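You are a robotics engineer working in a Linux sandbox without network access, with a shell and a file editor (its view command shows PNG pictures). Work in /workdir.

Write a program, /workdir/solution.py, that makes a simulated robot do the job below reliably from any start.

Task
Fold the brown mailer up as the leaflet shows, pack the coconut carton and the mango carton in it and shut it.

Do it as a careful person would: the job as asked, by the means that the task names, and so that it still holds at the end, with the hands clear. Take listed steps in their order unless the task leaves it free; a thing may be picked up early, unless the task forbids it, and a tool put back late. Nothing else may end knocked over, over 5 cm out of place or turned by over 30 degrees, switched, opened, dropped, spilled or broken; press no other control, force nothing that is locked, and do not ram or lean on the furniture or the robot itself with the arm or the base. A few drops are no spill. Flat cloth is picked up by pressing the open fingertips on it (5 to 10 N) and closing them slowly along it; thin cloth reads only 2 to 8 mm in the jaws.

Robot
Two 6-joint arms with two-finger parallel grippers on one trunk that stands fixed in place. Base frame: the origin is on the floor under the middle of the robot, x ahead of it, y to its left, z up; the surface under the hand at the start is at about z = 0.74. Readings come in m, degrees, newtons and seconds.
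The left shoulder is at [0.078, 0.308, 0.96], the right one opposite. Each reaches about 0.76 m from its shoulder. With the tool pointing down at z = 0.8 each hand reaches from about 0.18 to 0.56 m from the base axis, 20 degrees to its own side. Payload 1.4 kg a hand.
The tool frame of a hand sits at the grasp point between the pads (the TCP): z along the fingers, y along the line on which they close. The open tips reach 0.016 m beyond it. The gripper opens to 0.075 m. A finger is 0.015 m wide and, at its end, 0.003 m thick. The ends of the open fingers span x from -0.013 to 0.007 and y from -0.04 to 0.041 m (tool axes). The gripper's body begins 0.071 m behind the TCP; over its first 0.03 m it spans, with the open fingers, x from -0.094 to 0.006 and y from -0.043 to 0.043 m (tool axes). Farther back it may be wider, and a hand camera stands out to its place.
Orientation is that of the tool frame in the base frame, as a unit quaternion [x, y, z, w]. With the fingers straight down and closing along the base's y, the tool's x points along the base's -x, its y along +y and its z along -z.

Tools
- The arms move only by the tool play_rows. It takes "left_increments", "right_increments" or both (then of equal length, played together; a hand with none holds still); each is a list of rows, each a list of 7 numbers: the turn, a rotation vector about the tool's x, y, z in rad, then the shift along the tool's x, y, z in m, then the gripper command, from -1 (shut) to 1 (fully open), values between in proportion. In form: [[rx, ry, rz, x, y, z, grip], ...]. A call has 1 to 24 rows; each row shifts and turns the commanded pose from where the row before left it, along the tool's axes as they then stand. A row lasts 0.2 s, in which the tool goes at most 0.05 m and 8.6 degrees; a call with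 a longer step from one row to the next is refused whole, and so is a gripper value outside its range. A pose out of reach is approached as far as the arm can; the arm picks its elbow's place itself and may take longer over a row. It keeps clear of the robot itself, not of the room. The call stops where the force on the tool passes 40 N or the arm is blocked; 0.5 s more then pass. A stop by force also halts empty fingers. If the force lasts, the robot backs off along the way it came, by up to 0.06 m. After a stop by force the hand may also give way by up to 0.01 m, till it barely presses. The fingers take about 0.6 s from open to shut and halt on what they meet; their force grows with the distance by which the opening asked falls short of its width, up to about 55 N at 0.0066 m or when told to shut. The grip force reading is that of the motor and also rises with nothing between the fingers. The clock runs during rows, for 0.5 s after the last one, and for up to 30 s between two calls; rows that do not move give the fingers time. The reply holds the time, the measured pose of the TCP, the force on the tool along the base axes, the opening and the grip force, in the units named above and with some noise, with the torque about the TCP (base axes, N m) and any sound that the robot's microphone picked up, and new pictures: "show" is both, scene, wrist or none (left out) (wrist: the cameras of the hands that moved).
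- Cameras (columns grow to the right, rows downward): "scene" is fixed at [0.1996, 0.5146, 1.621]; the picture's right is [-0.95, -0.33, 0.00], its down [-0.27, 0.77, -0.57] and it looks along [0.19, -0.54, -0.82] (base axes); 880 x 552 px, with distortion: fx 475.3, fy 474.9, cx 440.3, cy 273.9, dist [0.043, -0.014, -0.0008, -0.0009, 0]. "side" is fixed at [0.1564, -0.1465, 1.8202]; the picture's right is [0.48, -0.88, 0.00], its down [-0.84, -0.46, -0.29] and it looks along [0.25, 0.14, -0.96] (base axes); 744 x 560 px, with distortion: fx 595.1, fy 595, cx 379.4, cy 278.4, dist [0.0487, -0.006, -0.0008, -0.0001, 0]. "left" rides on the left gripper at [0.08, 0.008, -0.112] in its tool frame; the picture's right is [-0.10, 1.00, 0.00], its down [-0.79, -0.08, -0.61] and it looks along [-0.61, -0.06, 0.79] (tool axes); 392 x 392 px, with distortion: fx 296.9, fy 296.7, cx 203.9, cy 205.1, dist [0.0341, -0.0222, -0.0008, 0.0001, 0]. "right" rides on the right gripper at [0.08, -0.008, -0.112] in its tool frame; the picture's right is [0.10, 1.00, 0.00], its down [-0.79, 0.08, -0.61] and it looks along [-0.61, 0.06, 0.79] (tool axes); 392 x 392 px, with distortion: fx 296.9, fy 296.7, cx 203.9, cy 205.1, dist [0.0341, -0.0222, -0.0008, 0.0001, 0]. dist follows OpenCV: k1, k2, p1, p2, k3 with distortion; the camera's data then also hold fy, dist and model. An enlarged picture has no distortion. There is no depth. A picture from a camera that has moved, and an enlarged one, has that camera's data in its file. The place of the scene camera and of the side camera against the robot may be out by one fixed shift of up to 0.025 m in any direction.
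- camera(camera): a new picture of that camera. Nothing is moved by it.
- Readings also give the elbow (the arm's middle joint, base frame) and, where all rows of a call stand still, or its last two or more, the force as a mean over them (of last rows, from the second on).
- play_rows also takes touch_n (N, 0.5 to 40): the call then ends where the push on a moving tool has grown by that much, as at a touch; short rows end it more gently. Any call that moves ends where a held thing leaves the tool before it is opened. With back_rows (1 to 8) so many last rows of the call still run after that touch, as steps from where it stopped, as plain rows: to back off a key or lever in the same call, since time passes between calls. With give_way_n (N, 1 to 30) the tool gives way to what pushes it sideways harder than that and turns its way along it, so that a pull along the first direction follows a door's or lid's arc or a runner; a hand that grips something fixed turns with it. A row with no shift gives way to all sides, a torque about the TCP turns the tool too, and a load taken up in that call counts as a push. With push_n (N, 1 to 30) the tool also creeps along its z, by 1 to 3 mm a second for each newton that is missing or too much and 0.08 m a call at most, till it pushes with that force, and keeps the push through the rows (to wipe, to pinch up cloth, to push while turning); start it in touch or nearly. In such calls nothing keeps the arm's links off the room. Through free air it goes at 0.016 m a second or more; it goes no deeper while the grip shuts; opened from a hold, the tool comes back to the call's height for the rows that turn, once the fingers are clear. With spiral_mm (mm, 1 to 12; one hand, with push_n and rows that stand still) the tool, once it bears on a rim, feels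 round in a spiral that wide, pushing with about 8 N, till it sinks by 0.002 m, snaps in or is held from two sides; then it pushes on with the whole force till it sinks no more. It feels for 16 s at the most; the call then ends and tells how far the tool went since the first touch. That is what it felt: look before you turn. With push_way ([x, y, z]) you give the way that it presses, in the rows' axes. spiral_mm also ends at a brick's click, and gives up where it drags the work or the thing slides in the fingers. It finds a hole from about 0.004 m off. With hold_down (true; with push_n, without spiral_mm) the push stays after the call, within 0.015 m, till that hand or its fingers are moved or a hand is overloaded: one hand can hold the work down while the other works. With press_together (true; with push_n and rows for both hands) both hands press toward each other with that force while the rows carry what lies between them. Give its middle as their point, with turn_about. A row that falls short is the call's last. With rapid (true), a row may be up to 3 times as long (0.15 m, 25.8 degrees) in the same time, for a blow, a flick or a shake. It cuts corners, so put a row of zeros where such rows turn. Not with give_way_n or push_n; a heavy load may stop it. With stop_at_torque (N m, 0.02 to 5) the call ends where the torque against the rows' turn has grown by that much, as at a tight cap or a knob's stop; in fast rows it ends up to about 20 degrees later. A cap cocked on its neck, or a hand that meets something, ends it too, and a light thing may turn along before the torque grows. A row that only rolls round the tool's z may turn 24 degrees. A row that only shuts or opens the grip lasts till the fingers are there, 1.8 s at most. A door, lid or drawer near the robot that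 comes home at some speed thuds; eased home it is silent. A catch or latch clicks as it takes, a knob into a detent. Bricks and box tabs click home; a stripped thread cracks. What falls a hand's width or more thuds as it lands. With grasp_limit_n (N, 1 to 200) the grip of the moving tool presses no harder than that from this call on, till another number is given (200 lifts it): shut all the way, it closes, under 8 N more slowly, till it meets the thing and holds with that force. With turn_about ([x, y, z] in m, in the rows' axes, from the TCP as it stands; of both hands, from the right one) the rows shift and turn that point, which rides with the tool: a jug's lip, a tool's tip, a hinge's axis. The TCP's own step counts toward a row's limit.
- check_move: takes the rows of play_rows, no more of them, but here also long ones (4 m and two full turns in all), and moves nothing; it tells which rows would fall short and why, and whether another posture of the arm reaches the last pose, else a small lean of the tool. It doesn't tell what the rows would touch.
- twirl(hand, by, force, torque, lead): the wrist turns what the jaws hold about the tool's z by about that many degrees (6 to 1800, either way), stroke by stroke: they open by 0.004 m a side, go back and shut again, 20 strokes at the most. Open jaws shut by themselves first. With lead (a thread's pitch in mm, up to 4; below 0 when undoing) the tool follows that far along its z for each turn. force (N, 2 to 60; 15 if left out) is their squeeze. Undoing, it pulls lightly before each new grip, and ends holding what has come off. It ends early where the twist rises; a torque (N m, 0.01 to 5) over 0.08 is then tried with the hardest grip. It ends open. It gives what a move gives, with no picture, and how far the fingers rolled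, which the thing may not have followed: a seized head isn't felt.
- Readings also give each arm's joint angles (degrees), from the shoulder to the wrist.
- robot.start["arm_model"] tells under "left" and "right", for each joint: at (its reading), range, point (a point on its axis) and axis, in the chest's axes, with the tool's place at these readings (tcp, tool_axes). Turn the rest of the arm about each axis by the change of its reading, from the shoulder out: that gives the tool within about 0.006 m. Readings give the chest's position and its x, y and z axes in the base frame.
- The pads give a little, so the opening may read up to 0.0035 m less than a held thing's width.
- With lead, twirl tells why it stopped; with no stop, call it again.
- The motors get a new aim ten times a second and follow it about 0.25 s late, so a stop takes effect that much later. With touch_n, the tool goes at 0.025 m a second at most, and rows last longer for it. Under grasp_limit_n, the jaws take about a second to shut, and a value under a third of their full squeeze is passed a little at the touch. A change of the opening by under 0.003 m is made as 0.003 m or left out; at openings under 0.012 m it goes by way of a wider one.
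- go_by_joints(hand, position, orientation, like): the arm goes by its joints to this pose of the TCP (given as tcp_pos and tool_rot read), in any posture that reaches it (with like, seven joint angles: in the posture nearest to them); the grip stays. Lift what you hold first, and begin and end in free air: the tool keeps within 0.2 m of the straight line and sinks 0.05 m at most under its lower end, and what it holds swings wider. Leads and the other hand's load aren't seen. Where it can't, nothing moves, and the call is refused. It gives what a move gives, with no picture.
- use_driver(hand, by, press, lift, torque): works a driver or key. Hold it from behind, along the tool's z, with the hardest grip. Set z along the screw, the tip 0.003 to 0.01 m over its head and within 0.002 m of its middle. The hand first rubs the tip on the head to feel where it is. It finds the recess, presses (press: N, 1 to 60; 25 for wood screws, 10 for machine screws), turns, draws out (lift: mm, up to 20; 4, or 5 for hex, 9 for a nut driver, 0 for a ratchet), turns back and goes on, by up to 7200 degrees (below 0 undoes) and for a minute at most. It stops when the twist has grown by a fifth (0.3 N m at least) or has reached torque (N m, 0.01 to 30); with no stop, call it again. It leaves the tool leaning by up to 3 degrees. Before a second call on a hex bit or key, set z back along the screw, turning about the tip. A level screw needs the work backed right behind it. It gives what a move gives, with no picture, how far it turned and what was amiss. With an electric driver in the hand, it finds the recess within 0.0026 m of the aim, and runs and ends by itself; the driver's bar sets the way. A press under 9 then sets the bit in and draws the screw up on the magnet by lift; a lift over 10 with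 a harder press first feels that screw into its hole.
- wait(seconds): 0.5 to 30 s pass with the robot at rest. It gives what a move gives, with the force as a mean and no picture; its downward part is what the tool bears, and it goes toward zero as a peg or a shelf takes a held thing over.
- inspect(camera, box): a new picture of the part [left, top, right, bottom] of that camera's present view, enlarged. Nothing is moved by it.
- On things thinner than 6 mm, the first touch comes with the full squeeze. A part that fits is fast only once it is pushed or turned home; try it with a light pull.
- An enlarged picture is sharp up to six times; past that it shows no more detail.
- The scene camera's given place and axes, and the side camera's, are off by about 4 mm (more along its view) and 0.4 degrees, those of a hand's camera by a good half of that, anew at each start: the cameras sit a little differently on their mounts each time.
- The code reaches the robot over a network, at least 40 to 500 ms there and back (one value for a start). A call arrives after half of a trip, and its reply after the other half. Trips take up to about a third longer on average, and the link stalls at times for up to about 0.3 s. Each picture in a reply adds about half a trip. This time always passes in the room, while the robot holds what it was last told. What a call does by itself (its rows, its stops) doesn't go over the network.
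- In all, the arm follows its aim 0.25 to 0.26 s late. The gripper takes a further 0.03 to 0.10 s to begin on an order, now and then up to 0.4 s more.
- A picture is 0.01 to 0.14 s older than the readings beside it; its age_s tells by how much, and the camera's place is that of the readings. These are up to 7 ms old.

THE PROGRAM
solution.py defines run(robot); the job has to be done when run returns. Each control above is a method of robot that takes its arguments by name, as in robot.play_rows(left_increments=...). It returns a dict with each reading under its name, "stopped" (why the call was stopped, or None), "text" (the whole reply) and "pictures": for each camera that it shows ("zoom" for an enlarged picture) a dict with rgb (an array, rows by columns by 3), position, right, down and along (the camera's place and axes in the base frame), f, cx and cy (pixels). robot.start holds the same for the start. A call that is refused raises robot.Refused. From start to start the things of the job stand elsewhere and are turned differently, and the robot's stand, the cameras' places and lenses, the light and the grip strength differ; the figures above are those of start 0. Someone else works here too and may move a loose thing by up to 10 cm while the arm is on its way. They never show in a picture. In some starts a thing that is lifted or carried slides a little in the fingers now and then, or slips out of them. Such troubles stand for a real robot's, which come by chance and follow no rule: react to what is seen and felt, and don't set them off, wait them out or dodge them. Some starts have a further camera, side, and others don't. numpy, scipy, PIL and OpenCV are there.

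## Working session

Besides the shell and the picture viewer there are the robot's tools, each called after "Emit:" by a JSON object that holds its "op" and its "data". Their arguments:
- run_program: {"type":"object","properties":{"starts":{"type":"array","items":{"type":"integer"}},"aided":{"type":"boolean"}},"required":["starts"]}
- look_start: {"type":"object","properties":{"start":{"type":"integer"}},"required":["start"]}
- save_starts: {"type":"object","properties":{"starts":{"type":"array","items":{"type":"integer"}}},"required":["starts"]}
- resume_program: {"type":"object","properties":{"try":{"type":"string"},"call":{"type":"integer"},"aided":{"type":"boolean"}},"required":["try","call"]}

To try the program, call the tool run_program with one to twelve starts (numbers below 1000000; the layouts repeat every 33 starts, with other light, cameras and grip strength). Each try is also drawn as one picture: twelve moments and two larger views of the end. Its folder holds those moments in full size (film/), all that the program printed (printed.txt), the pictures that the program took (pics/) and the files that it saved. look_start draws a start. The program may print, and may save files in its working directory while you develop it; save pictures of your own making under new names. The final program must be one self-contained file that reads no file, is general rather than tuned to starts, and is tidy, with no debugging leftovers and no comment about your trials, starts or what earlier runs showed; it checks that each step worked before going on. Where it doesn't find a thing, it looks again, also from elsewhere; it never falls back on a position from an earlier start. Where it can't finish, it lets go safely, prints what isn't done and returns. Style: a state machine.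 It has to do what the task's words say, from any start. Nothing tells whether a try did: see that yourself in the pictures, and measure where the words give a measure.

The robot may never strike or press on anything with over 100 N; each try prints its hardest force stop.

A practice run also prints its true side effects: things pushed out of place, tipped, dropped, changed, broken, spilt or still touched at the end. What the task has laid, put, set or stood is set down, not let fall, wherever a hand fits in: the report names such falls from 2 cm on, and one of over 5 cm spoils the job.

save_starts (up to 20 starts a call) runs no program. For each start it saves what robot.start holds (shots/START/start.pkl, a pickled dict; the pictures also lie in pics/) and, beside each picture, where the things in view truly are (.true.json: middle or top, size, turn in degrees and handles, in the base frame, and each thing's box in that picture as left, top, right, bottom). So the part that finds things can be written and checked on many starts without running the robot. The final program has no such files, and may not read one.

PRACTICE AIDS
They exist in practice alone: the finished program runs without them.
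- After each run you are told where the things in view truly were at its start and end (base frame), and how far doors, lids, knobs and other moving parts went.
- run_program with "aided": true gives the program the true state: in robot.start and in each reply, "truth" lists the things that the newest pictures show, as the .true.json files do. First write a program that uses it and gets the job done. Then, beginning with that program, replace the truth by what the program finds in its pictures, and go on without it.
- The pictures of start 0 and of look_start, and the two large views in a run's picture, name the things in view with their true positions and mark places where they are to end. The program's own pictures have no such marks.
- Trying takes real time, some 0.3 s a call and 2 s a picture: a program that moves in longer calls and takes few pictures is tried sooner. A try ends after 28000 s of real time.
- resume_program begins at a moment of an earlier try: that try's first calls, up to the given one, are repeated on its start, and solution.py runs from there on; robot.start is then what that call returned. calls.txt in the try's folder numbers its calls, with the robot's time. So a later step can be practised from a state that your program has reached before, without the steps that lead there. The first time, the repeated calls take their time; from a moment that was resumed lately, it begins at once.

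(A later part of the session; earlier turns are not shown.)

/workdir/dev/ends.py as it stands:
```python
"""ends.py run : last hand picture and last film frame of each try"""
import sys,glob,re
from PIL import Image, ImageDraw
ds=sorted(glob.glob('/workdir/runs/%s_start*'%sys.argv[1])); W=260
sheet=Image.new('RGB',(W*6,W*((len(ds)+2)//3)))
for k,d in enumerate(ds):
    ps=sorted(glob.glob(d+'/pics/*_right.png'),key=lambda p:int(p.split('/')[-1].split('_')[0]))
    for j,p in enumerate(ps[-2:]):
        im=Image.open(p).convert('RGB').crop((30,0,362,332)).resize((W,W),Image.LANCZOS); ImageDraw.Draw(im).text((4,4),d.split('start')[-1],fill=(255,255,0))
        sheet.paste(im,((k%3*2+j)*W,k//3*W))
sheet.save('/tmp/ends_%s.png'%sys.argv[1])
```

Emit:
{"op": "run_program", "data": {"starts": [221,1018,1020,1021,1022,1029,1039,1041,1053,1055,1084,1089]}}

```text
start 221: the program ran to its end; ended at 1668 s after 744 calls; force stops 0; side effects: none; picture: runs/093_start221/film.png
truly, at the start (base frame, m): brown mailer middle [0.399, -0.023, 0.741], turned -154.0 degrees; coconut carton middle [0.286, 0.298, 0.75], turned -48.0 degrees; brown mailer inside top [0.401, -0.027, 0.743], turned -154.0 degrees; mango carton middle [0.293, -0.361, 0.75], turned -118.0 degrees; brown mailer front wall middle [0.361, 0.055, 0.741], turned to 0.0 degrees (shut 90.0, open 0.0); brown mailer right front ear middle [0.258, 0.004, 0.741], turned to -0.0 degrees (shut 90.0, open 0.0); brown mailer left front ear middle [0.465, 0.105, 0.741], turned to -0.0 degrees (shut 90.0, open 0.0); brown mailer right back ear middle [0.334, -0.152, 0.741], turned to 0.0 degrees (shut 90.0, open 0.0); brown mailer right outer wall middle [0.287, -0.078, 0.741], turned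 to -0.0 degrees (shut 90.0, open 0.0); brown mailer right wall top middle [0.256, -0.093, 0.741], turned to -0.0 degrees (shut 90.0, open 0.0); brown mailer right inner wall middle [0.225, -0.108, 0.741], turned to 0.0 degrees (shut 90.0, open 0.0); brown mailer right lid wing middle [0.381, -0.227, 0.741], turned to 0.0 degrees (shut 90.0, open 0.0); brown mailer left outer wall middle [0.512, 0.031, 0.741], turned to -0.0 degrees (shut 90.0, open 0.0); brown mailer back wall middle [0.438, -0.103, 0.741], turned to -0.0 degrees (shut 90.0, open 0.0); brown mailer left wall top middle [0.543, 0.047, 0.741], turned to 0.0 degrees (shut 90.0, open 0.0); brown mailer lid middle [0.476, -0.18, 0.741], turned to -0.0 degrees (shut 90.0, open 0.0)
truly, at the end (base frame, m): brown mailer middle [0.39, 0.002, 0.741], turned -91.0 degrees; coconut carton middle [0.381, 0.004, 0.753], turned -95.0 degrees; brown mailer inside top [0.394, 0.002, 0.743], turned -91.0 degrees; mango carton middle [0.387, 0.003, 0.774], turned -90.0 degrees
truly, parts that move: brown mailer front wall turns from 90 (shut) to 0 (open) degrees: 0 at the start, 0 to 151.4 on the way, 89.4 at the end; brown mailer right front ear turns from 90 (shut) to 0 (open) degrees: -0 at the start, -46.3 to 154 on the way, 89.5 at the end; brown mailer left front ear turns from 90 (shut) to 0 (open) degrees: -0 at the start, -46.2 to 151.3 on the way, 89.5 at the end; brown mailer right back ear turns from 90 (shut) to 0 (open) degrees: 0 at the start, 0 to 151.9 on the way, 89.5 at the end; brown mailer right outer wall turns from 90 (shut) to 0 (open) degrees: -0 at the start, -0 to 90.4 on the way, 89.6 at the end; brown mailer right wall top turns from 90 (shut) to 0 (open) degrees: -0 at the start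, -0.1 to 98.5 on the way, 87.8 at the end; brown mailer right inner wall turns from 90 (shut) to 0 (open) degrees: 0 at the start, 0 to 109.7 on the way, 91.5 at the end; brown mailer right lid wing turns from 90 (shut) to 0 (open) degrees: 0 at the start, 0 to 155.9 on the way, 92.3 at the end

start 1018: the program ran to its end; ended at 1599 s after 729 calls; force stops 0; side effects: none; picture: runs/093_start1018/film.png
truly, at the start (base frame, m): brown mailer middle [0.379, 0.0, 0.741], turned 139.0 degrees; coconut carton middle [0.505, 0.393, 0.75], turned -143.0 degrees; brown mailer inside top [0.376, -0.003, 0.743], turned 139.0 degrees; mango carton middle [0.468, -0.224, 0.75], turned 41.0 degrees; brown mailer left lid wing middle [0.342, -0.2, 0.741], turned to 0.0 degrees (shut 90.0, open 0.0); brown mailer left back ear middle [0.408, -0.141, 0.741], turned to 0.0 degrees (shut 90.0, open 0.0); brown mailer lid middle [0.264, -0.131, 0.741], turned to -0.0 degrees (shut 90.0, open 0.0); brown mailer back wall middle [0.321, -0.066, 0.741], turned to -0.0 degrees (shut 90.0, open 0.0); brown mailer right front ear middle [0.35, 0.141, 0.741], turned to -0.0 degrees (shut 90.0, open 0.0); brown mailer right wall top middle [0.259, 0.106, 0.741], turned to 0.0 degrees (shut 90.0, open 0.0); brown mailer right inner wall middle [0.233, 0.129, 0.741], turned to 0.0 degrees (shut 90.0, open 0.0); brown mailer left outer wall middle [0.473, -0.082, 0.741], turned to -0.0 degrees (shut 90.0, open 0.0); brown mailer right outer wall middle [0.285, 0.083, 0.741], turned to -0.0 degrees (shut 90.0, open 0.0); brown mailer left wall top middle [0.499, -0.105, 0.741], turned to 0.0 degrees (shut 90.0, open 0.0); brown mailer tuck flap middle [0.209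, -0.193, 0.741], turned to -0.0 degrees (shut 90.0, open 0.0); brown mailer left inner wall middle [0.525, -0.128, 0.741], turned to 0.0 degrees (shut 90.0, open 0.0)
truly, at the end (base frame, m): brown mailer middle [0.385, -0.005, 0.741], turned -87.0 degrees; coconut carton middle [0.38, -0.004, 0.753], turned 92.0 degrees; brown mailer inside top [0.389, -0.005, 0.743], turned -87.0 degrees; mango carton middle [0.379, -0.009, 0.774], turned 96.0 degrees
truly, parts that move: brown mailer left lid wing turns from 90 (shut) to 0 (open) degrees: 0 at the start, 0 to 160.4 on the way, 95.1 at the end; brown mailer left back ear turns from 90 (shut) to 0 (open) degrees: 0 at the start, 0 to 153.7 on the way, 89.5 at the end; brown mailer lid turns from 90 (shut) to 0 (open) degrees: -0 at the start, -18.7 to 89.6 on the way, 89.6 at the end; brown mailer back wall turns from 90 (shut) to 0 (open) degrees: -0 at the start, -0 to 91.2 on the way, 91 at the end; brown mailer right front ear turns from 90 (shut) to 0 (open) degrees: -0 at the start, -29.5 to 153.4 on the way, 89.5 at the end; brown mailer right wall top turns from 90 (shut) to 0 (open) degrees: 0 at the start, -0.1 to 98.6 on the way, 84.6 at the end; brown mailer right inner wall turns from 90 (shut) to 0 (open) degrees: 0 at the start, 0 to 110.2 on the way, 94.7 at the end; brown mailer left outer wall turns from 90 (shut) to 0 (open) degrees: -0 at the start, -0 to 90.5 on the way, 89.6 at the end

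start 1020: the program ran to its end; ended at 1730 s after 742 calls; force stops 0; side effects: none; picture: runs/093_start1020/film.png
truly, at the start (base frame, m): brown mailer middle [0.491, 0.062, 0.741], turned 98.0 degrees; coconut carton middle [0.545, 0.341, 0.75], turned -139.0 degrees; brown mailer inside top [0.487, 0.062, 0.743], turned 98.0 degrees; mango carton middle [0.483, -0.339, 0.75], turned -59.0 degrees; brown mailer right back ear middle [0.388, 0.163, 0.741], turned to 0.0 degrees (shut 90.0, open 0.0); brown mailer right lid wing middle [0.302, 0.141, 0.741], turned to 0.0 degrees (shut 90.0, open 0.0); brown mailer right outer wall middle [0.472, 0.186, 0.741], turned to -0.0 degrees (shut 90.0, open 0.0); brown mailer back wall middle [0.404, 0.049, 0.741], turned to -0.0 degrees (shut 90.0, open 0.0); brown mailer right wall top middle [0.467, 0.22, 0.741], turned to 0.0 degrees (shut 90.0, open 0.0); brown mailer lid middle [0.318, 0.037, 0.741], turned to -0.0 degrees (shut 90.0, open 0.0); brown mailer right inner wall middle [0.462, 0.254, 0.741], turned to 0.0 degrees (shut 90.0, open 0.0); brown mailer left lid wing middle [0.333, -0.067, 0.741], turned to 0.0 degrees (shut 90.0, open 0.0); brown mailer left back ear middle [0.422, -0.064, 0.741], turned to 0.0 degrees (shut 90.0, open 0.0); brown mailer tuck flap middle [0.236, 0.024, 0.741], turned to -0.0 degrees (shut 90.0, open 0.0); brown mailer right front ear middle [0.56, 0.189, 0.741], turned to -0.0 degrees (shut 90.0, open 0.0); brown mailer front wall middle [0.578, 0.075, 0.741], turned to 0.0 degrees (shut 90.0, open 0.0)
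truly, at the end (base frame, m): brown mailer middle [0.375, -0.009, 0.741], turned -90.0 degrees; coconut carton middle [0.368, -0.005, 0.753], turned 87.0 degrees; brown mailer inside top [0.379, -0.009, 0.743], turned -90.0 degrees; mango carton middle [0.373, -0.005, 0.774], turned 91.0 degrees
truly, parts that move: brown mailer right back ear turns from 90 (shut) to 0 (open) degrees: 0 at the start, 0 to 152.2 on the way, 89.5 at the end; brown mailer right lid wing turns from 90 (shut) to 0 (open) degrees: 0 at the start, 0 to 158.5 on the way, 94 at the end; brown mailer right outer wall turns from 90 (shut) to 0 (open) degrees: -0 at the start, -0 to 90.4 on the way, 89.6 at the end; brown mailer back wall turns from 90 (shut) to 0 (open) degrees: -0 at the start, -0 to 91.2 on the way, 91 at the end; brown mailer right wall top turns from 90 (shut) to 0 (open) degrees: 0 at the start, -0.1 to 98.1 on the way, 87.2 at the end; brown mailer lid turns from 90 (shut) to 0 (open) degrees: -0 at the start, -19.8 to 89.4 on the way, 89.4 at the end; brown mailer right inner wall turns from 90 (shut) to 0 (open) degrees: 0 at the start, 0 to 109.6 on the way, 92.2 at the end; brown mailer left lid wing turns from 90 (shut) to 0 (open) degrees: 0 at the start, 0 to 157.3 on the way, 89 at the end

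start 1021: the program ran to its end; ended at 1591 s after 717 calls; force stops 0; side effects: none; picture: runs/093_start1021/film.png
truly, at the start (base frame, m): brown mailer middle [0.518, -0.111, 0.741], turned 113.0 degrees; coconut carton middle [0.409, 0.196, 0.75], turned 2.0 degrees; brown mailer inside top [0.515, -0.112, 0.743], turned 113.0 degrees; mango carton middle [0.509, -0.38, 0.75], turned -157.0 degrees; brown mailer right inner wall middle [0.443, 0.069, 0.741], turned to 0.0 degrees (shut 90.0, open 0.0); brown mailer right wall top middle [0.457, 0.037, 0.741], turned to 0.0 degrees (shut 90.0, open 0.0); brown mailer right back ear middle [0.394, -0.038, 0.741], turned to 0.0 degrees (shut 90.0, open 0.0); brown mailer right outer wall middle [0.47, 0.005, 0.741], turned to -0.0 degrees (shut 90.0, open 0.0); brown mailer right lid wing middle [0.316, -0.081, 0.741], turned to 0.0 degrees (shut 90.0, open 0.0); brown mailer right front ear middle [0.554, 0.029, 0.741], turned to -0.0 degrees (shut 90.0, open 0.0); brown mailer back wall middle [0.437, -0.145, 0.741], turned to -0.0 degrees (shut 90.0, open 0.0); brown mailer lid middle [0.358, -0.178, 0.741], turned to -0.0 degrees (shut 90.0, open 0.0); brown mailer left lid wing middle [0.398, -0.275, 0.741], turned to 0.0 degrees (shut 90.0, open 0.0); brown mailer tuck flap middle [0.281, -0.21, 0.741], turned to -0.0 degrees (shut 90.0, open 0.0); brown mailer front wall middle [0.599, -0.077, 0.741], turned to 0.0 degrees (shut 90.0, open 0.0); brown mailer left back ear middle [0.483, -0.25, 0.741], turned to 0.0 degrees (shut 90.0, open 0.0)
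truly, at the end (base frame, m): brown mailer middle [0.418, 0.008, 0.741], turned -90.0 degrees; coconut carton middle [0.411, 0.009, 0.753], turned -93.0 degrees; brown mailer inside top [0.422, 0.008, 0.743], turned -90.0 degrees; mango carton middle [0.413, 0.01, 0.774], turned -88.0 degrees
truly, parts that move: brown mailer right inner wall turns from 90 (shut) to 0 (open) degrees: 0 at the start, 0 to 101.5 on the way, 88.5 at the end; brown mailer right wall top turns from 90 (shut) to 0 (open) degrees: 0 at the start, -0.1 to 98.5 on the way, 90.9 at the end; brown mailer right back ear turns from 90 (shut) to 0 (open) degrees: 0 at the start, 0 to 152.8 on the way, 89.5 at the end; brown mailer right outer wall turns from 90 (shut) to 0 (open) degrees: -0 at the start, -0 to 90.4 on the way, 89.6 at the end; brown mailer right lid wing turns from 90 (shut) to 0 (open) degrees: 0 at the start, 0 to 158.7 on the way, 91.1 at the end; brown mailer right front ear turns from 90 (shut) to 0 (open) degrees: -0 at the start, -48.6 to 152 on the way, 89.5 at the end; brown mailer back wall turns from 90 (shut) to 0 (open) degrees: -0 at the start, -0 to 91.2 on the way, 91 at the end; brown mailer lid turns from 90 (shut) to 0 (open) degrees: -0 at the start, -19.4 to 91.2 on the way, 91.1 at the end

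start 1022: the program ran to its end; ended at 1407 s after 704 calls; force stops 0; side effects: none; picture: runs/093_start1022/film.png
truly, at the start (base frame, m): brown mailer middle [0.347, -0.007, 0.741], turned -97.0 degrees; coconut carton middle [0.411, 0.362, 0.75], turned -127.0 degrees; brown mailer inside top [0.351, -0.007, 0.743], turned -97.0 degrees; mango carton middle [0.432, -0.413, 0.75], turned 156.0 degrees; brown mailer right inner wall middle [0.325, -0.2, 0.741], turned to 0.0 degrees (shut 90.0, open 0.0); brown mailer right wall top middle [0.329, -0.166, 0.741], turned to 0.0 degrees (shut 90.0, open 0.0); brown mailer right outer wall middle [0.333, -0.131, 0.741], turned to -0.0 degrees (shut 90.0, open 0.0); brown mailer right back ear middle [0.42, -0.131, 0.741], turned to 0.0 degrees (shut 90.0, open 0.0); brown mailer right front ear middle [0.248, -0.111, 0.741], turned to -0.0 degrees (shut 90.0, open 0.0); brown mailer right lid wing middle [0.509, -0.131, 0.741], turned to 0.0 degrees (shut 90.0, open 0.0); brown mailer back wall middle [0.435, -0.017, 0.741], turned to -0.0 degrees (shut 90.0, open 0.0); brown mailer front wall middle [0.26, 0.003, 0.741], turned to 0.0 degrees (shut 90.0, open 0.0); brown mailer lid middle [0.52, -0.027, 0.741], turned to -0.0 degrees (shut 90.0, open 0.0); brown mailer tuck flap middle [0.603, -0.036, 0.741], turned to -0.0 degrees (shut 90.0, open 0.0); brown mailer left back ear middle [0.446, 0.097, 0.741], turned to 0.0 degrees (shut 90.0, open 0.0); brown mailer left outer wall middle [0.361, 0.117, 0.741], turned to -0.0 degrees (shut 90.0, open 0.0)
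truly, at the end (base frame, m): brown mailer middle [0.415, -0.005, 0.741], turned -87.0 degrees; coconut carton middle [0.409, -0.005, 0.753], turned 91.0 degrees; brown mailer inside top [0.419, -0.005, 0.743], turned -87.0 degrees; mango carton middle [0.405, -0.006, 0.774], turned -84.0 degrees
truly, parts that move: brown mailer right inner wall turns from 90 (shut) to 0 (open) degrees: 0 at the start, 0 to 102.1 on the way, 88.4 at the end; brown mailer right wall top turns from 90 (shut) to 0 (open) degrees: 0 at the start, -0.1 to 98.7 on the way, 90.9 at the end; brown mailer right outer wall turns from 90 (shut) to 0 (open) degrees: -0 at the start, -0 to 90.4 on the way, 89.6 at the end; brown mailer right back ear turns from 90 (shut) to 0 (open) degrees: 0 at the start, 0 to 149.3 on the way, 89.5 at the end; brown mailer right front ear turns from 90 (shut) to 0 (open) degrees: -0 at the start, -31.8 to 152.9 on the way, 89.5 at the end; brown mailer right lid wing turns from 90 (shut) to 0 (open) degrees: 0 at the start, 0 to 155.5 on the way, 91.8 at the end; brown mailer back wall turns from 90 (shut) to 0 (open) degrees: -0 at the start, -0 to 91.2 on the way, 91 at the end; brown mailer front wall turns from 90 (shut) to 0 (open) degrees: 0 at the start, 0 to 147.8 on the way, 89.3 at the end

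start 1029: the program ran to its end; ended at 1759 s after 800 calls; force stops 1, the hardest at 40 N; side effects: none; picture: runs/093_start1029/film.png
truly, at the start (base frame, m): brown mailer middle [0.478, 0.199, 0.741], turned 95.0 degrees; coconut carton middle [0.647, 0.502, 0.75], turned 132.0 degrees; brown mailer inside top [0.474, 0.198, 0.743], turned 95.0 degrees; mango carton middle [0.552, -0.139, 0.75], turned -28.0 degrees; brown mailer right lid wing middle [0.295, 0.289, 0.741], turned to 0.0 degrees (shut 90.0, open 0.0); brown mailer right back ear middle [0.382, 0.306, 0.741], turned to 0.0 degrees (shut 90.0, open 0.0); brown mailer lid middle [0.304, 0.184, 0.741], turned to -0.0 degrees (shut 90.0, open 0.0); brown mailer back wall middle [0.39, 0.191, 0.741], turned to -0.0 degrees (shut 90.0, open 0.0); brown mailer tuck flap middle [0.222, 0.177, 0.741], turned to -0.0 degrees (shut 90.0, open 0.0); brown mailer right outer wall middle [0.467, 0.323, 0.741], turned to -0.0 degrees (shut 90.0, open 0.0); brown mailer right wall top middle [0.464, 0.358, 0.741], turned to 0.0 degrees (shut 90.0, open 0.0); brown mailer right inner wall middle [0.461, 0.392, 0.741], turned to 0.0 degrees (shut 90.0, open 0.0); brown mailer left lid wing middle [0.313, 0.079, 0.741], turned to 0.0 degrees (shut 90.0, open 0.0); brown mailer right front ear middle [0.555, 0.321, 0.741], turned to -0.0 degrees (shut 90.0, open 0.0); brown mailer left back ear middle [0.402, 0.077, 0.741], turned to 0.0 degrees (shut 90.0, open 0.0); brown mailer front wall middle [0.565, 0.206, 0.741], turned to 0.0 degrees (shut 90.0, open 0.0)
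truly, at the end (base frame, m): brown mailer middle [0.379, 0.011, 0.741], turned -88.0 degrees; coconut carton middle [0.373, 0.013, 0.753], turned -89.0 degrees; brown mailer inside top [0.383, 0.012, 0.743], turned -88.0 degrees; mango carton middle [0.373, 0.011, 0.774], turned 93.0 degrees
truly, parts that move: brown mailer right lid wing turns from 90 (shut) to 0 (open) degrees: 0 at the start, 0 to 157.2 on the way, 93 at the end; brown mailer right back ear turns from 90 (shut) to 0 (open) degrees: 0 at the start, 0 to 147.8 on the way, 89.5 at the end; brown mailer lid turns from 90 (shut) to 0 (open) degrees: -0 at the start, -20.6 to 89.2 on the way, 89.1 at the end; brown mailer back wall turns from 90 (shut) to 0 (open) degrees: -0 at the start, -0 to 92.4 on the way, 91 at the end; brown mailer tuck flap turns from 90 (shut) to 0 (open) degrees: -0 at the start, -0.8 to 122.3 on the way, 90.5 at the end; brown mailer right outer wall turns from 90 (shut) to 0 (open) degrees: -0 at the start, -0 to 90.4 on the way, 89.6 at the end; brown mailer right wall top turns from 90 (shut) to 0 (open) degrees: 0 at the start, -0.1 to 99.2 on the way, 90.5 at the end; brown mailer right inner wall turns from 90 (shut) to 0 (open) degrees: 0 at the start, 0 to 105.6 on the way, 88.8 at the end
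raise the back wall: stopped in row 1 (right hand): the force on the tool passed its limit at 40 N 
raise the back wall: the mailer isn't to be seen where it was

start 1039: the program ran to its end; ended at 1464 s after 761 calls; force stops 1, the hardest at 40 N; side effects: none; picture: runs/093_start1039/film.png
truly, at the start (base frame, m): brown mailer middle [0.381, -0.052, 0.741], turned 122.0 degrees; coconut carton middle [0.45, 0.292, 0.75], turned -111.0 degrees; brown mailer inside top [0.378, -0.054, 0.743], turned 122.0 degrees; mango carton middle [0.532, -0.333, 0.75], turned 126.0 degrees; brown mailer left lid wing middle [0.287, -0.233, 0.741], turned to 0.0 degrees (shut 90.0, open 0.0); brown mailer right inner wall middle [0.28, 0.113, 0.741], turned to 0.0 degrees (shut 90.0, open 0.0); brown mailer right wall top middle [0.298, 0.084, 0.741], turned to 0.0 degrees (shut 90.0, open 0.0); brown mailer left back ear middle [0.368, -0.196, 0.741], turned to 0.0 degrees (shut 90.0, open 0.0); brown mailer right front ear middle [0.395, 0.091, 0.741], turned to -0.0 degrees (shut 90.0, open 0.0); brown mailer left inner wall middle [0.483, -0.218, 0.741], turned to 0.0 degrees (shut 90.0, open 0.0); brown mailer right outer wall middle [0.316, 0.054, 0.741], turned to -0.0 degrees (shut 90.0, open 0.0); brown mailer tuck flap middle [0.162, -0.187, 0.741], turned to -0.0 degrees (shut 90.0, open 0.0); brown mailer left wall top middle [0.465, -0.189, 0.741], turned to 0.0 degrees (shut 90.0, open 0.0)
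truly, at the end (base frame, m): brown mailer middle [0.391, -0.001, 0.741], turned -89.0 degrees; coconut carton middle [0.385, -0.001, 0.753], turned 88.0 degrees; brown mailer inside top [0.395, -0.001, 0.743], turned -89.0 degrees; mango carton middle [0.388, 0.005, 0.774], turned -87.0 degrees
truly, parts that move: brown mailer left lid wing turns from 90 (shut) to 0 (open) degrees: 0 at the start, 0 to 156.5 on the way, 92.4 at the end; brown mailer right inner wall turns from 90 (shut) to 0 (open) degrees: 0 at the start, 0 to 101.4 on the way, 88.9 at the end; brown mailer right wall top turns from 90 (shut) to 0 (open) degrees: 0 at the start, -0.1 to 98.5 on the way, 90.4 at the end; brown mailer left back ear turns from 90 (shut) to 0 (open) degrees: 0 at the start, 0 to 151.3 on the way, 89.5 at the end; brown mailer right front ear turns from 90 (shut) to 0 (open) degrees: -0 at the start, -46 to 158.5 on the way, 89.5 at the end; brown mailer left inner wall turns from 90 (shut) to 0 (open) degrees: 0 at the start, 0 to 109.9 on the way, 89.8 at the end; brown mailer right outer wall turns from 90 (shut) to 0 (open) degrees: -0 at the start, -0 to 90.4 on the way, 89.6 at the end; brown mailer tuck flap turns from 90 (shut) to 0 (open) degrees: -0 at the start, -0.5 to 118.3 on the way, 90.3 at the end
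bend the front wall: stopped in row 8 (left hand): the force on the tool passed its limit at 40 N

start 1041: the program ran to its end; ended at 1676 s after 762 calls; force stops 1, the hardest at 40 N; side effects: none; picture: runs/093_start1041/film.png
truly, at the start (base frame, m): brown mailer middle [0.315, -0.005, 0.741], turned -61.0 degrees; coconut carton middle [0.444, 0.351, 0.75], turned -17.0 degrees; brown mailer inside top [0.318, -0.003, 0.743], turned -61.0 degrees; mango carton middle [0.33, -0.445, 0.75], turned -62.0 degrees; brown mailer left inner wall middle [0.222, 0.165, 0.741], turned to 0.0 degrees (shut 90.0, open 0.0); brown mailer right front ear middle [0.294, -0.148, 0.741], turned to -0.0 degrees (shut 90.0, open 0.0); brown mailer right inner wall middle [0.407, -0.176, 0.741], turned to 0.0 degrees (shut 90.0, open 0.0); brown mailer left wall top middle [0.238, 0.135, 0.741], turned to 0.0 degrees (shut 90.0, open 0.0); brown mailer left lid wing middle [0.418, 0.171, 0.741], turned to 0.0 degrees (shut 90.0, open 0.0); brown mailer left back ear middle [0.336, 0.137, 0.741], turned to 0.0 degrees (shut 90.0, open 0.0); brown mailer right wall top middle [0.391, -0.146, 0.741], turned to 0.0 degrees (shut 90.0, open 0.0); brown mailer left outer wall middle [0.255, 0.104, 0.741], turned to -0.0 degrees (shut 90.0, open 0.0); brown mailer right outer wall middle [0.374, -0.115, 0.741], turned to -0.0 degrees (shut 90.0, open 0.0)
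truly, at the end (base frame, m): brown mailer middle [0.368, 0.014, 0.741], turned -86.0 degrees; coconut carton middle [0.362, 0.016, 0.753], turned -89.0 degrees; brown mailer inside top [0.372, 0.015, 0.743], turned -86.0 degrees; mango carton middle [0.364, 0.017, 0.774], turned 95.0 degrees
truly, parts that move: brown mailer left inner wall turns from 90 (shut) to 0 (open) degrees: 0 at the start, 0 to 109.6 on the way, 90.6 at the end; brown mailer right front ear turns from 90 (shut) to 0 (open) degrees: -0 at the start, -53.9 to 154.6 on the way, 89.5 at the end; brown mailer right inner wall turns from 90 (shut) to 0 (open) degrees: 0 at the start, 0 to 109.4 on the way, 89.8 at the end; brown mailer left wall top turns from 90 (shut) to 0 (open) degrees: 0 at the start, -0.1 to 97.9 on the way, 88.7 at the end; brown mailer left lid wing turns from 90 (shut) to 0 (open) degrees: 0 at the start, 0 to 156.3 on the way, 92.4 at the end; brown mailer left back ear turns from 90 (shut) to 0 (open) degrees: 0 at the start, 0 to 151.8 on the way, 89.5 at the end; brown mailer right wall top turns from 90 (shut) to 0 (open) degrees: 0 at the start, -0.1 to 98.2 on the way, 89.6 at the end; brown mailer left outer wall turns from 90 (shut) to 0 (open) degrees: -0 at the start, -0 to 90.4 on the way, 89.6 at the end
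bend the front wall: stopped in row 8 (left hand): the force on the tool passed its limit at 40 N

start 1053: the program ran to its end; ended at 1831 s after 804 calls; force stops 2, the hardest at 40 N; side effects: none; picture: runs/093_start1053/film.png
truly, at the start (base frame, m): brown mailer middle [0.491, 0.062, 0.741], turned 98.0 degrees; coconut carton middle [0.545, 0.341, 0.75], turned -139.0 degrees; brown mailer inside top [0.487, 0.062, 0.743], turned 98.0 degrees; mango carton middle [0.483, -0.339, 0.75], turned -59.0 degrees; brown mailer right inner wall middle [0.462, 0.254, 0.741], turned to 0.0 degrees (shut 90.0, open 0.0); brown mailer right wall top middle [0.467, 0.22, 0.741], turned to 0.0 degrees (shut 90.0, open 0.0); brown mailer right back ear middle [0.388, 0.163, 0.741], turned to 0.0 degrees (shut 90.0, open 0.0)
truly, at the end (base frame, m): brown mailer middle [0.382, 0.006, 0.741], turned -87.0 degrees; coconut carton middle [0.378, 0.007, 0.753], turned 92.0 degrees; brown mailer inside top [0.386, 0.006, 0.743], turned -87.0 degrees; mango carton middle [0.376, 0.006, 0.774], turned 96.0 degrees
truly, parts that move: brown mailer right inner wall turns from 90 (shut) to 0 (open) degrees: 0 at the start, 0 to 135 on the way, 100.8 at the end; brown mailer right wall top turns from 90 (shut) to 0 (open) degrees: 0 at the start, -0.1 to 81.9 on the way, 78.4 at the end; brown mailer right back ear turns from 90 (shut) to 0 (open) degrees: 0 at the start, 0 to 152.2 on the way, 89.5 at the end; brown mailer right outer wall turns from 90 (shut) to 0 (open) degrees: -0 at the start, -0.5 to 90.5 on the way, 89.7 at the end; brown mailer right front ear turns from 90 (shut) to 0 (open) degrees: -0 at the start, -45.6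 to 153.2 on the way, 89.5 at the end; brown mailer right lid wing turns from 90 (shut) to 0 (open) degrees: 0 at the start, 0 to 157 on the way, 93 at the end; brown mailer back wall turns from 90 (shut) to 0 (open) degrees: -0 at the start, -0 to 91.2 on the way, 91 at the end; brown mailer lid turns from 90 (shut) to 0 (open) degrees: -0 at the start, -18.8 to 88.9 on the way, 88.8 at the end
bend the front wall: stopped in row 8 (left hand): the force on the tool passed its limit at 40 N 
bend the front wall: stopped in row 6 (left hand): the force on the tool passed its limit at 40 N

start 1055: the program ran to its end; ended at 1303 s after 677 calls; force stops 1, the hardest at 40 N; side effects: none; picture: runs/093_start1055/film.png
truly, at the start (base frame, m): brown mailer middle [0.347, -0.007, 0.741], turned -97.0 degrees; coconut carton middle [0.411, 0.362, 0.75], turned -127.0 degrees; brown mailer inside top [0.351, -0.007, 0.743], turned -97.0 degrees; mango carton middle [0.432, -0.413, 0.75], turned 156.0 degrees; brown mailer left front ear middle [0.274, 0.117, 0.741], turned to -0.0 degrees (shut 90.0, open 0.0); brown mailer left outer wall middle [0.361, 0.117, 0.741], turned to -0.0 degrees (shut 90.0, open 0.0); brown mailer left wall top middle [0.365, 0.152, 0.741], turned to 0.0 degrees (shut 90.0, open 0.0); brown mailer left inner wall middle [0.369, 0.186, 0.741], turned to 0.0 degrees (shut 90.0, open 0.0); brown mailer front wall middle [0.26, 0.003, 0.741], turned to 0.0 degrees (shut 90.0, open 0.0); brown mailer left back ear middle [0.446, 0.097, 0.741], turned to 0.0 degrees (shut 90.0, open 0.0); brown mailer back wall middle [0.435, -0.017, 0.741], turned to -0.0 degrees (shut 90.0, open 0.0); brown mailer left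 lid wing middle [0.533, 0.078, 0.741], turned to 0.0 degrees (shut 90.0, open 0.0); brown mailer right front ear middle [0.248, -0.111, 0.741], turned to -0.0 degrees (shut 90.0, open 0.0); brown mailer lid middle [0.52, -0.027, 0.741], turned to -0.0 degrees (shut 90.0, open 0.0); brown mailer right outer wall middle [0.333, -0.131, 0.741], turned to -0.0 degrees (shut 90.0, open 0.0); brown mailer right back ear middle [0.42, -0.131, 0.741], turned to 0.0 degrees (shut 90.0, open 0.0)
truly, at the end (base frame, m): brown mailer middle [0.409, -0.003, 0.741], turned -88.0 degrees; coconut carton middle [0.402, -0.002, 0.753], turned 89.0 degrees; brown mailer inside top [0.413, -0.003, 0.743], turned -88.0 degrees; mango carton middle [0.399, -0.005, 0.774], turned -86.0 degrees
truly, parts that move: brown mailer left front ear turns from 90 (shut) to 0 (open) degrees: -0 at the start, -43.3 to 155.1 on the way, 89.5 at the end; brown mailer left outer wall turns from 90 (shut) to 0 (open) degrees: -0 at the start, -0 to 90.5 on the way, 89.6 at the end; brown mailer left wall top turns from 90 (shut) to 0 (open) degrees: 0 at the start, -0.1 to 98 on the way, 89.7 at the end; brown mailer left inner wall turns from 90 (shut) to 0 (open) degrees: 0 at the start, 0 to 109.4 on the way, 89.6 at the end; brown mailer front wall turns from 90 (shut) to 0 (open) degrees: 0 at the start, 0 to 150.7 on the way, 89.3 at the end; brown mailer left back ear turns from 90 (shut) to 0 (open) degrees: 0 at the start, 0 to 155 on the way, 89.5 at the end; brown mailer back wall turns from 90 (shut) to 0 (open) degrees: -0 at the start, -0 to 91.2 on the way, 91 at the end; brown mailer left lid wing turns from 90 (shut) to 0 (open) degrees: 0 at the start, 0 to 158.1 on the way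, 93.4 at the end
raise the back wall: stopped in row 1 (right hand): the force on the tool passed its limit at 40 N

start 1084: the program ran to its end; ended at 1491 s after 721 calls; force stops 0; side effects: none; picture: runs/093_start1084/film.png
truly, at the start (base frame, m): brown mailer middle [0.379, 0.0, 0.741], turned 139.0 degrees; coconut carton middle [0.505, 0.393, 0.75], turned -143.0 degrees; brown mailer inside top [0.376, -0.003, 0.743], turned 139.0 degrees; mango carton middle [0.468, -0.224, 0.75], turned 41.0 degrees; brown mailer left lid wing middle [0.342, -0.2, 0.741], turned to 0.0 degrees (shut 90.0, open 0.0); brown mailer tuck flap middle [0.209, -0.193, 0.741], turned to -0.0 degrees (shut 90.0, open 0.0); brown mailer lid middle [0.264, -0.131, 0.741], turned to -0.0 degrees (shut 90.0, open 0.0); brown mailer left back ear middle [0.408, -0.141, 0.741], turned to 0.0 degrees (shut 90.0, open 0.0); brown mailer right inner wall middle [0.233, 0.129, 0.741], turned to 0.0 degrees (shut 90.0, open 0.0); brown mailer right front ear middle [0.35, 0.141, 0.741], turned to -0.0 degrees (shut 90.0, open 0.0); brown mailer right wall top middle [0.259, 0.106, 0.741], turned to 0.0 degrees (shut 90.0, open 0.0)
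truly, at the end (base frame, m): brown mailer middle [0.383, -0.003, 0.741], turned -89.0 degrees; coconut carton middle [0.377, -0.001, 0.753], turned 88.0 degrees; brown mailer inside top [0.387, -0.003, 0.743], turned -89.0 degrees; mango carton middle [0.378, -0.002, 0.774], turned 94.0 degrees
truly, parts that move: brown mailer left lid wing turns from 90 (shut) to 0 (open) degrees: 0 at the start, 0 to 156.8 on the way, 92.7 at the end; brown mailer tuck flap turns from 90 (shut) to 0 (open) degrees: -0 at the start, -0.9 to 120.3 on the way, 90.2 at the end; brown mailer lid turns from 90 (shut) to 0 (open) degrees: -0 at the start, -19.9 to 89.5 on the way, 89.4 at the end; brown mailer left back ear turns from 90 (shut) to 0 (open) degrees: 0 at the start, 0 to 151.1 on the way, 89.5 at the end; brown mailer right inner wall turns from 90 (shut) to 0 (open) degrees: 0 at the start, 0 to 109.8 on the way, 90.3 at the end; brown mailer right front ear turns from 90 (shut) to 0 (open) degrees: -0 at the start, -39 to 155.2 on the way, 89.5 at the end; brown mailer right wall top turns from 90 (shut) to 0 (open) degrees: 0 at the start, -0.1 to 98.1 on the way, 89 at the end; brown mailer front wall turns from 90 (shut) to 0 (open) degrees: 0 at the start, -0.1 to 149.5 on the way, 89.3 at the end

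start 1089: the program ran to its end; ended at 1583 s after 756 calls; force stops 0; side effects: none; picture: runs/093_start1089/film.png
truly, at the start (base frame, m): brown mailer middle [0.341, -0.045, 0.741], turned -112.0 degrees; coconut carton middle [0.597, 0.165, 0.75], turned 138.0 degrees; brown mailer inside top [0.345, -0.047, 0.743], turned -112.0 degrees; mango carton middle [0.528, -0.393, 0.75], turned 57.0 degrees; brown mailer right inner wall middle [0.269, -0.225, 0.741], turned to 0.0 degrees (shut 90.0, open 0.0); brown mailer right wall top middle [0.282, -0.193, 0.741], turned to 0.0 degrees (shut 90.0, open 0.0); brown mailer left inner wall middle [0.414, 0.135, 0.741], turned to 0.0 degrees (shut 90.0, open 0.0); brown mailer right outer wall middle [0.295, -0.161, 0.741], turned to -0.0 degrees (shut 90.0, open 0.0); brown mailer left wall top middle [0.401, 0.103, 0.741], turned to 0.0 degrees (shut 90.0, open 0.0); brown mailer right back ear middle [0.379, -0.184, 0.741], turned to 0.0 degrees (shut 90.0, open 0.0); brown mailer left front ear middle [0.304, 0.094, 0.741], turned to -0.0 degrees (shut 90.0, open 0.0)
truly, at the end (base frame, m): brown mailer middle [0.407, -0.001, 0.741], turned -88.0 degrees; coconut carton middle [0.399, -0.017, 0.753], turned 79.0 degrees; brown mailer inside top [0.411, -0.001, 0.743], turned -88.0 degrees; mango carton middle [0.402, 0.005, 0.774], turned 94.0 degrees
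truly, parts that move: brown mailer right inner wall turns from 90 (shut) to 0 (open) degrees: 0 at the start, 0 to 109.4 on the way, 91 at the end; brown mailer right wall top turns from 90 (shut) to 0 (open) degrees: 0 at the start, -0.1 to 98.2 on the way, 88.3 at the end; brown mailer left inner wall turns from 90 (shut) to 0 (open) degrees: 0 at the start, 0 to 109.5 on the way, 90.2 at the end; brown mailer right outer wall turns from 90 (shut) to 0 (open) degrees: -0 at the start, -0 to 90.4 on the way, 89.6 at the end; brown mailer left wall top turns from 90 (shut) to 0 (open) degrees: 0 at the start, -0.1 to 98 on the way, 89.1 at the end; brown mailer right back ear turns from 90 (shut) to 0 (open) degrees: 0 at the start, 0 to 150.5 on the way, 89.5 at the end; brown mailer left front ear turns from 90 (shut) to 0 (open) degrees: -0 at the start, -45.7 to 156.9 on the way, 89.5 at the end; brown mailer left outer wall turns from 90 (shut) to 0 (open) degrees: -0 at the start, -0 to 90.4 on the way, 89.6 at the end
pack the coconut carton: the coconut carton isn't in the hand
pack the coconut carton: the coconut carton is out of reach
```

```bash
cd /workdir && cp solution.py /tmp/solution_093.py && cp -r src /tmp/src_093 && python dev/ends.py 093; sed -n 125,300p src/e_job.py
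```

```text
    def flatten_front_ear(self):
        """Presses the bent ear flat again, near its foot, where that leaves the wall standing."""
        self.hold_floor(-1, FRONT_HOLD)
        hand, _ = self.hands(1)
        ear, now = FRONT_WALL.beside(self.angle("front"), 13, EAR_U), self.angle("front ear", 1)
        hand.come_down(ear.at(42, max(45, now + 20)), PEEL_AXES, over=70)
        hand.go(ear.at(42, 0, 4), PEEL_AXES, step=5, rest=12)
        hand.rise(70)

    def bend_front_wall(self):
        """Pushes the front wall over with one finger's pad, so far that it will come back to upright."""
        self.hold_floor(-1, FRONT_HOLD)
        hand, _ = self.hands(1)
        crease, now = Crease([24, -WALL_V, HINGE_Z], -BACK, UP), self.angle("front")
        over = min(170, 152 + self.attempt * (now > 72) * np.clip((89.5 - now) / 0.75, 2, 14))

        def pose(angle, load=1.0, clear=0.0):
            axes = spin(RIGHT, 14) @ attitude(0, 36, 0)
            tip = crease.at(WALL, angle, 1) - 10 * crease.along(76) if angle < 76 else crease.at(WALL - 10, angle, 1)
            force = 4.5 * crease.along(angle + 90) - np.interp(angle, (40, 76), (2, 0)) * crease.along(angle)
            tip[2] = max(tip[2], 5.5)
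            return hand.pose(tip - clear * BACK, axes, np.interp(angle, (30, 90), (50, 30)), crease.out, load * force)

        start = pose(now, 0, 10)
        hand.arrive([start.moved((100 - start.tip[2]) * UP), start.moved(8 * UP)], 2.0)
        hand.arm.follow([start], step=4)
        for part in np.array_split(arc(now, over), 5):
            hand.arm.follow([pose(angle) for angle in part], step=6)
        self.link.call("wait", seconds=7)
        hand.arm.follow([pose(angle, np.interp(angle, (over * 0.7, over), (0, 1)))
                         for angle in arc(over, over * 0.5)], step=8)
        hand.arm.shift(hand.vector([25, -4, 50]))

    def draw_nearer(self):
        """Slides the mailer toward the robot, now that its front wall no longer needs the table under it."""
        if self.box.x > WORK_X + 14:
            self.let_go(1, -1)
            way = np.linspace(0, 1, 7)[:, None] * [WORK_X - self.box.x, -self.box.y]
            self.drag([self.box.moved(*each) for each in way], {self.hands(1)[0].arm: 10 * BACK})
            self.box = self.box.moved(*way[-1])
            self.look(1, {})
        if self.box.x > WORK_X + 18:
            raise Failed("the mailer won't slide")

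    def turn_front_ear(self, side):
        """Pushes the ear round near its foot, where that doesn't tip the wall, far enough that it will stay."""
        self.hold_floor(-side, SIDE_HOLDS[side])
        hand, _ = self.hands(side)
        ear, first = FRONT_WALL.beside(self.angle("front") - 2, 8, EAR_U), max(self.angle("front ear", side) - 48, -68)
        over = 150 + 6 * self.attempt

        def pose(angle, load=0.0):
            axes = attitude(np.interp(angle, (30, 150), (205, 250)), 17,
                            np.interp(angle, (0, 90, 150), (295, 355, 385)))
            tip = ear.at(39, angle, np.interp(angle, (0, 70), (4.5, 7.5)))
            return hand.pose([*tip[:2], np.interp(angle, (60, 150), (9, 7))], axes, force=load * ear.along(angle + 90))

        hand.arrive([pose(first).moved(80 * UP), pose(first)], 2.0)
        for part in np.array_split(arc(first + 10, over), 6):
            hand.arm.follow([pose(angle, 2.2) for angle in part], step=8)
        self.link.call("wait", seconds=6)
        hand.arm.follow([pose(angle) for angle in arc(over - 10, 72, 15)], step=12)
        hand.rise(85)

    def turn_back_ear(self, side):
        """Turns the ear over like a page, far enough that it will stay upright."""
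        self.hold_floor(-side, SIDE_HOLDS[side])
        hand, _ = self.hands(side)
        ear = BACK_WALL.beside(0, 30, EAR_U)

        def pose(angle, load):
            axes = attitude(270, np.interp(angle, (52, 85), (38, 12)), 0)
            return hand.pose(ear.at(44, angle, 1.3), axes, SPAN, RIGHT, load * ear.along(angle + 90))

        hand.raise_ear(ear, self.angle("back ear", side))
        hand.arm.follow([pose(angle, 1.8) for angle in arc(56, 150 + 4 * self.attempt)], step=8, rest=2)
        self.link.call("wait", seconds=6)
        hand.arm.follow([pose(angle, 0) for angle in arc(140, 80, 15)], step=12)
        hand.rise(70)

    # ---- the back wall and the side walls

    def bend_side(self, side, over=80.0):
        """Peels up a side strip and swings it nearly upright, so that it stays half up."""
        if side > 0:
            self.hold_floor(-1, SIDE_HOLDS[1])
        else:
            self.hold_side_wall(1)
        hand, _ = self.hands(side)
        outer, rim, inner = (self.angle(name, side) for name in ("outer", "rim", "inner"))

        def pose(outer, inner, load):
            flap = inner_wall(outer, inner / 3, np.interp(outer, (10, 50), (-5, -14)))
            lean = np.interp(outer + inner, (52, 100), (38, 8))
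            axes = spin(RIGHT, np.interp(outer, (10, 45), (0, 28))) @ attitude(270, lean, 0)
            return hand.pose(flap.at(46, outer + inner, 1.3), axes, SPAN, RIGHT, load * flap.along(outer + inner + 90))

        if outer + rim + inner > 20:
            hand.straddle(inner_wall(outer, rim, -5), INNER, outer + rim + inner, 26)
        else:
            hand.peel(inner_wall(0, 0, -5), INNER, 22, 45 + 2 * self.attempt)
            hand.scoop(inner_wall(0, 0, -5), INNER, 26)
        hand.arm.stroke([pose(each, np.interp(each, (4, 20), (28, 35)), 1.0)
                         for each in arc(max(outer, 4), over, 6)], 5, 10)
        self.link.call("wait", seconds=6)
        hand.arm.follow([pose(each, np.interp(each, (40, over), (8, 30)), 0)
                         for each in arc(over - 6, 36, 10)], step=15)
        hand.rise(140)

    def raise_back_wall(self):
        """The left hand turns the back wall up by its ear, with new grips on the way, and keeps hold of it."""
        if self.holds.get(-1) == "back ear":
            return
        self.hold_floor(1, SIDE_HOLDS[-1])
        hand, _ = self.hands(-1)

        def pose(angle, lean, opening=0.0, ear=76.0, lift=0.0, press=0.0):
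            point = BACK_WALL.beside(angle, 40, EAR_U).at(31 + lift, ear)
            axes = spin(BACK_WALL.along(angle), 90 - ear) @ attitude(270, lean, 270)
            return hand.pose(point, axes, opening, force=-press * UP)

        def turn(start, end, lean):
            hand.arrive([pose(start, lean + 8, 46, 88, 55), pose(start, lean, 46, 88)], 2.0)
            hand.arm.follow([pose(start, lean, opening) for opening in (14, 0)], step=4, rest=4, grasp_limit_n=200)
            hand.arm.stroke([pose(angle, angle - start + lean) for angle in arc(start, end, 4)], 3, 6)

        hand.go([130, 40, 130], attitude(270))
        start = min(self.angle("back"), 70)
        while start < 33:
            end = start + 52
            rest = 0.63 * (end - 16)
            turn(start, end, 2)
            self.link.call("wait", seconds=6)
            hand.arm.follow([pose(angle, angle - start + 2) for angle in arc(end, rest + 3)], step=8)
            hand.arm.follow([pose(rest + 3, rest - start + 5, 46, ear) for ear in (76, 88)])
            start = rest
        turn(start, 89, start - 37)
        hand.arm.follow([pose(89, 52, press=6)], step=4, rest=2)
        self.holds[-1], self.angles["back ear", -1] = "back ear", 76.0
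        self.let_go(1)

    def nudge_front_wall(self):
        """Pushes the front wall upright from outside, as far as its ears let it."""
        hand, _ = self.hands(1)
        crease, axes = Crease([72, -WALL_V, HINGE_Z], -BACK, UP), attitude(215, 17, 330)
        hand.come_down(crease.at(52, 62), axes, over=110)
        hand.arm.follow([hand.pose(crease.at(52, angle, 4.5), axes, force=2 * BACK)
                         for angle in arc(70, 95 + 4 * self.attempt)], step=5, rest=3)
        hand.arm.follow([hand.pose(crease.at(52, 72, 4.5), axes)], step=6)
        hand.rise(110)

    def square_back_wall(self):
        """Turns the hand that holds the back wall about the wall's crease till the wall stands upright."""
        if self.holds.get(-1) != "back ear":
            raise Failed("the back wall isn't held")
        arm = self.hands(-1)[0].arm
        for _ in range(3):
            if abs(self.angle("back") - 88.5) < 2:
                return
            turn, hinge = spin(self.box.axes[:, 0], 88.5 - self.angle("back")), self.box.world(BACK_WALL.point)
            tip, axes = arm.target()[:2]
            arm.follow([Pose(hinge + turn @ (tip - hinge), turn @ axes, 0.0, arm.strain)], step=4, rest=2)
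            self.look(1, {("back", 0): 88.5})
        if abs(self.angle("back") - 88.5) > 4:
            raise Failed("the back wall won't stand upright")

    def roll_side(self, side):
        """One finger carries the inner wall over the ears and down; the other meets it outside the outer wall."""
        if side < 0:
            self.hold_side_wall(1)
        hand, _ = self.hands(side)
        now, clicks = min(self.angle("outer", side), 65), self.link.clicks

        def pose(outer, inner, load=0.0, drag=0.0):
            flap, angle = inner_wall(outer, inner / 2, ROLL_V), outer + inner
```

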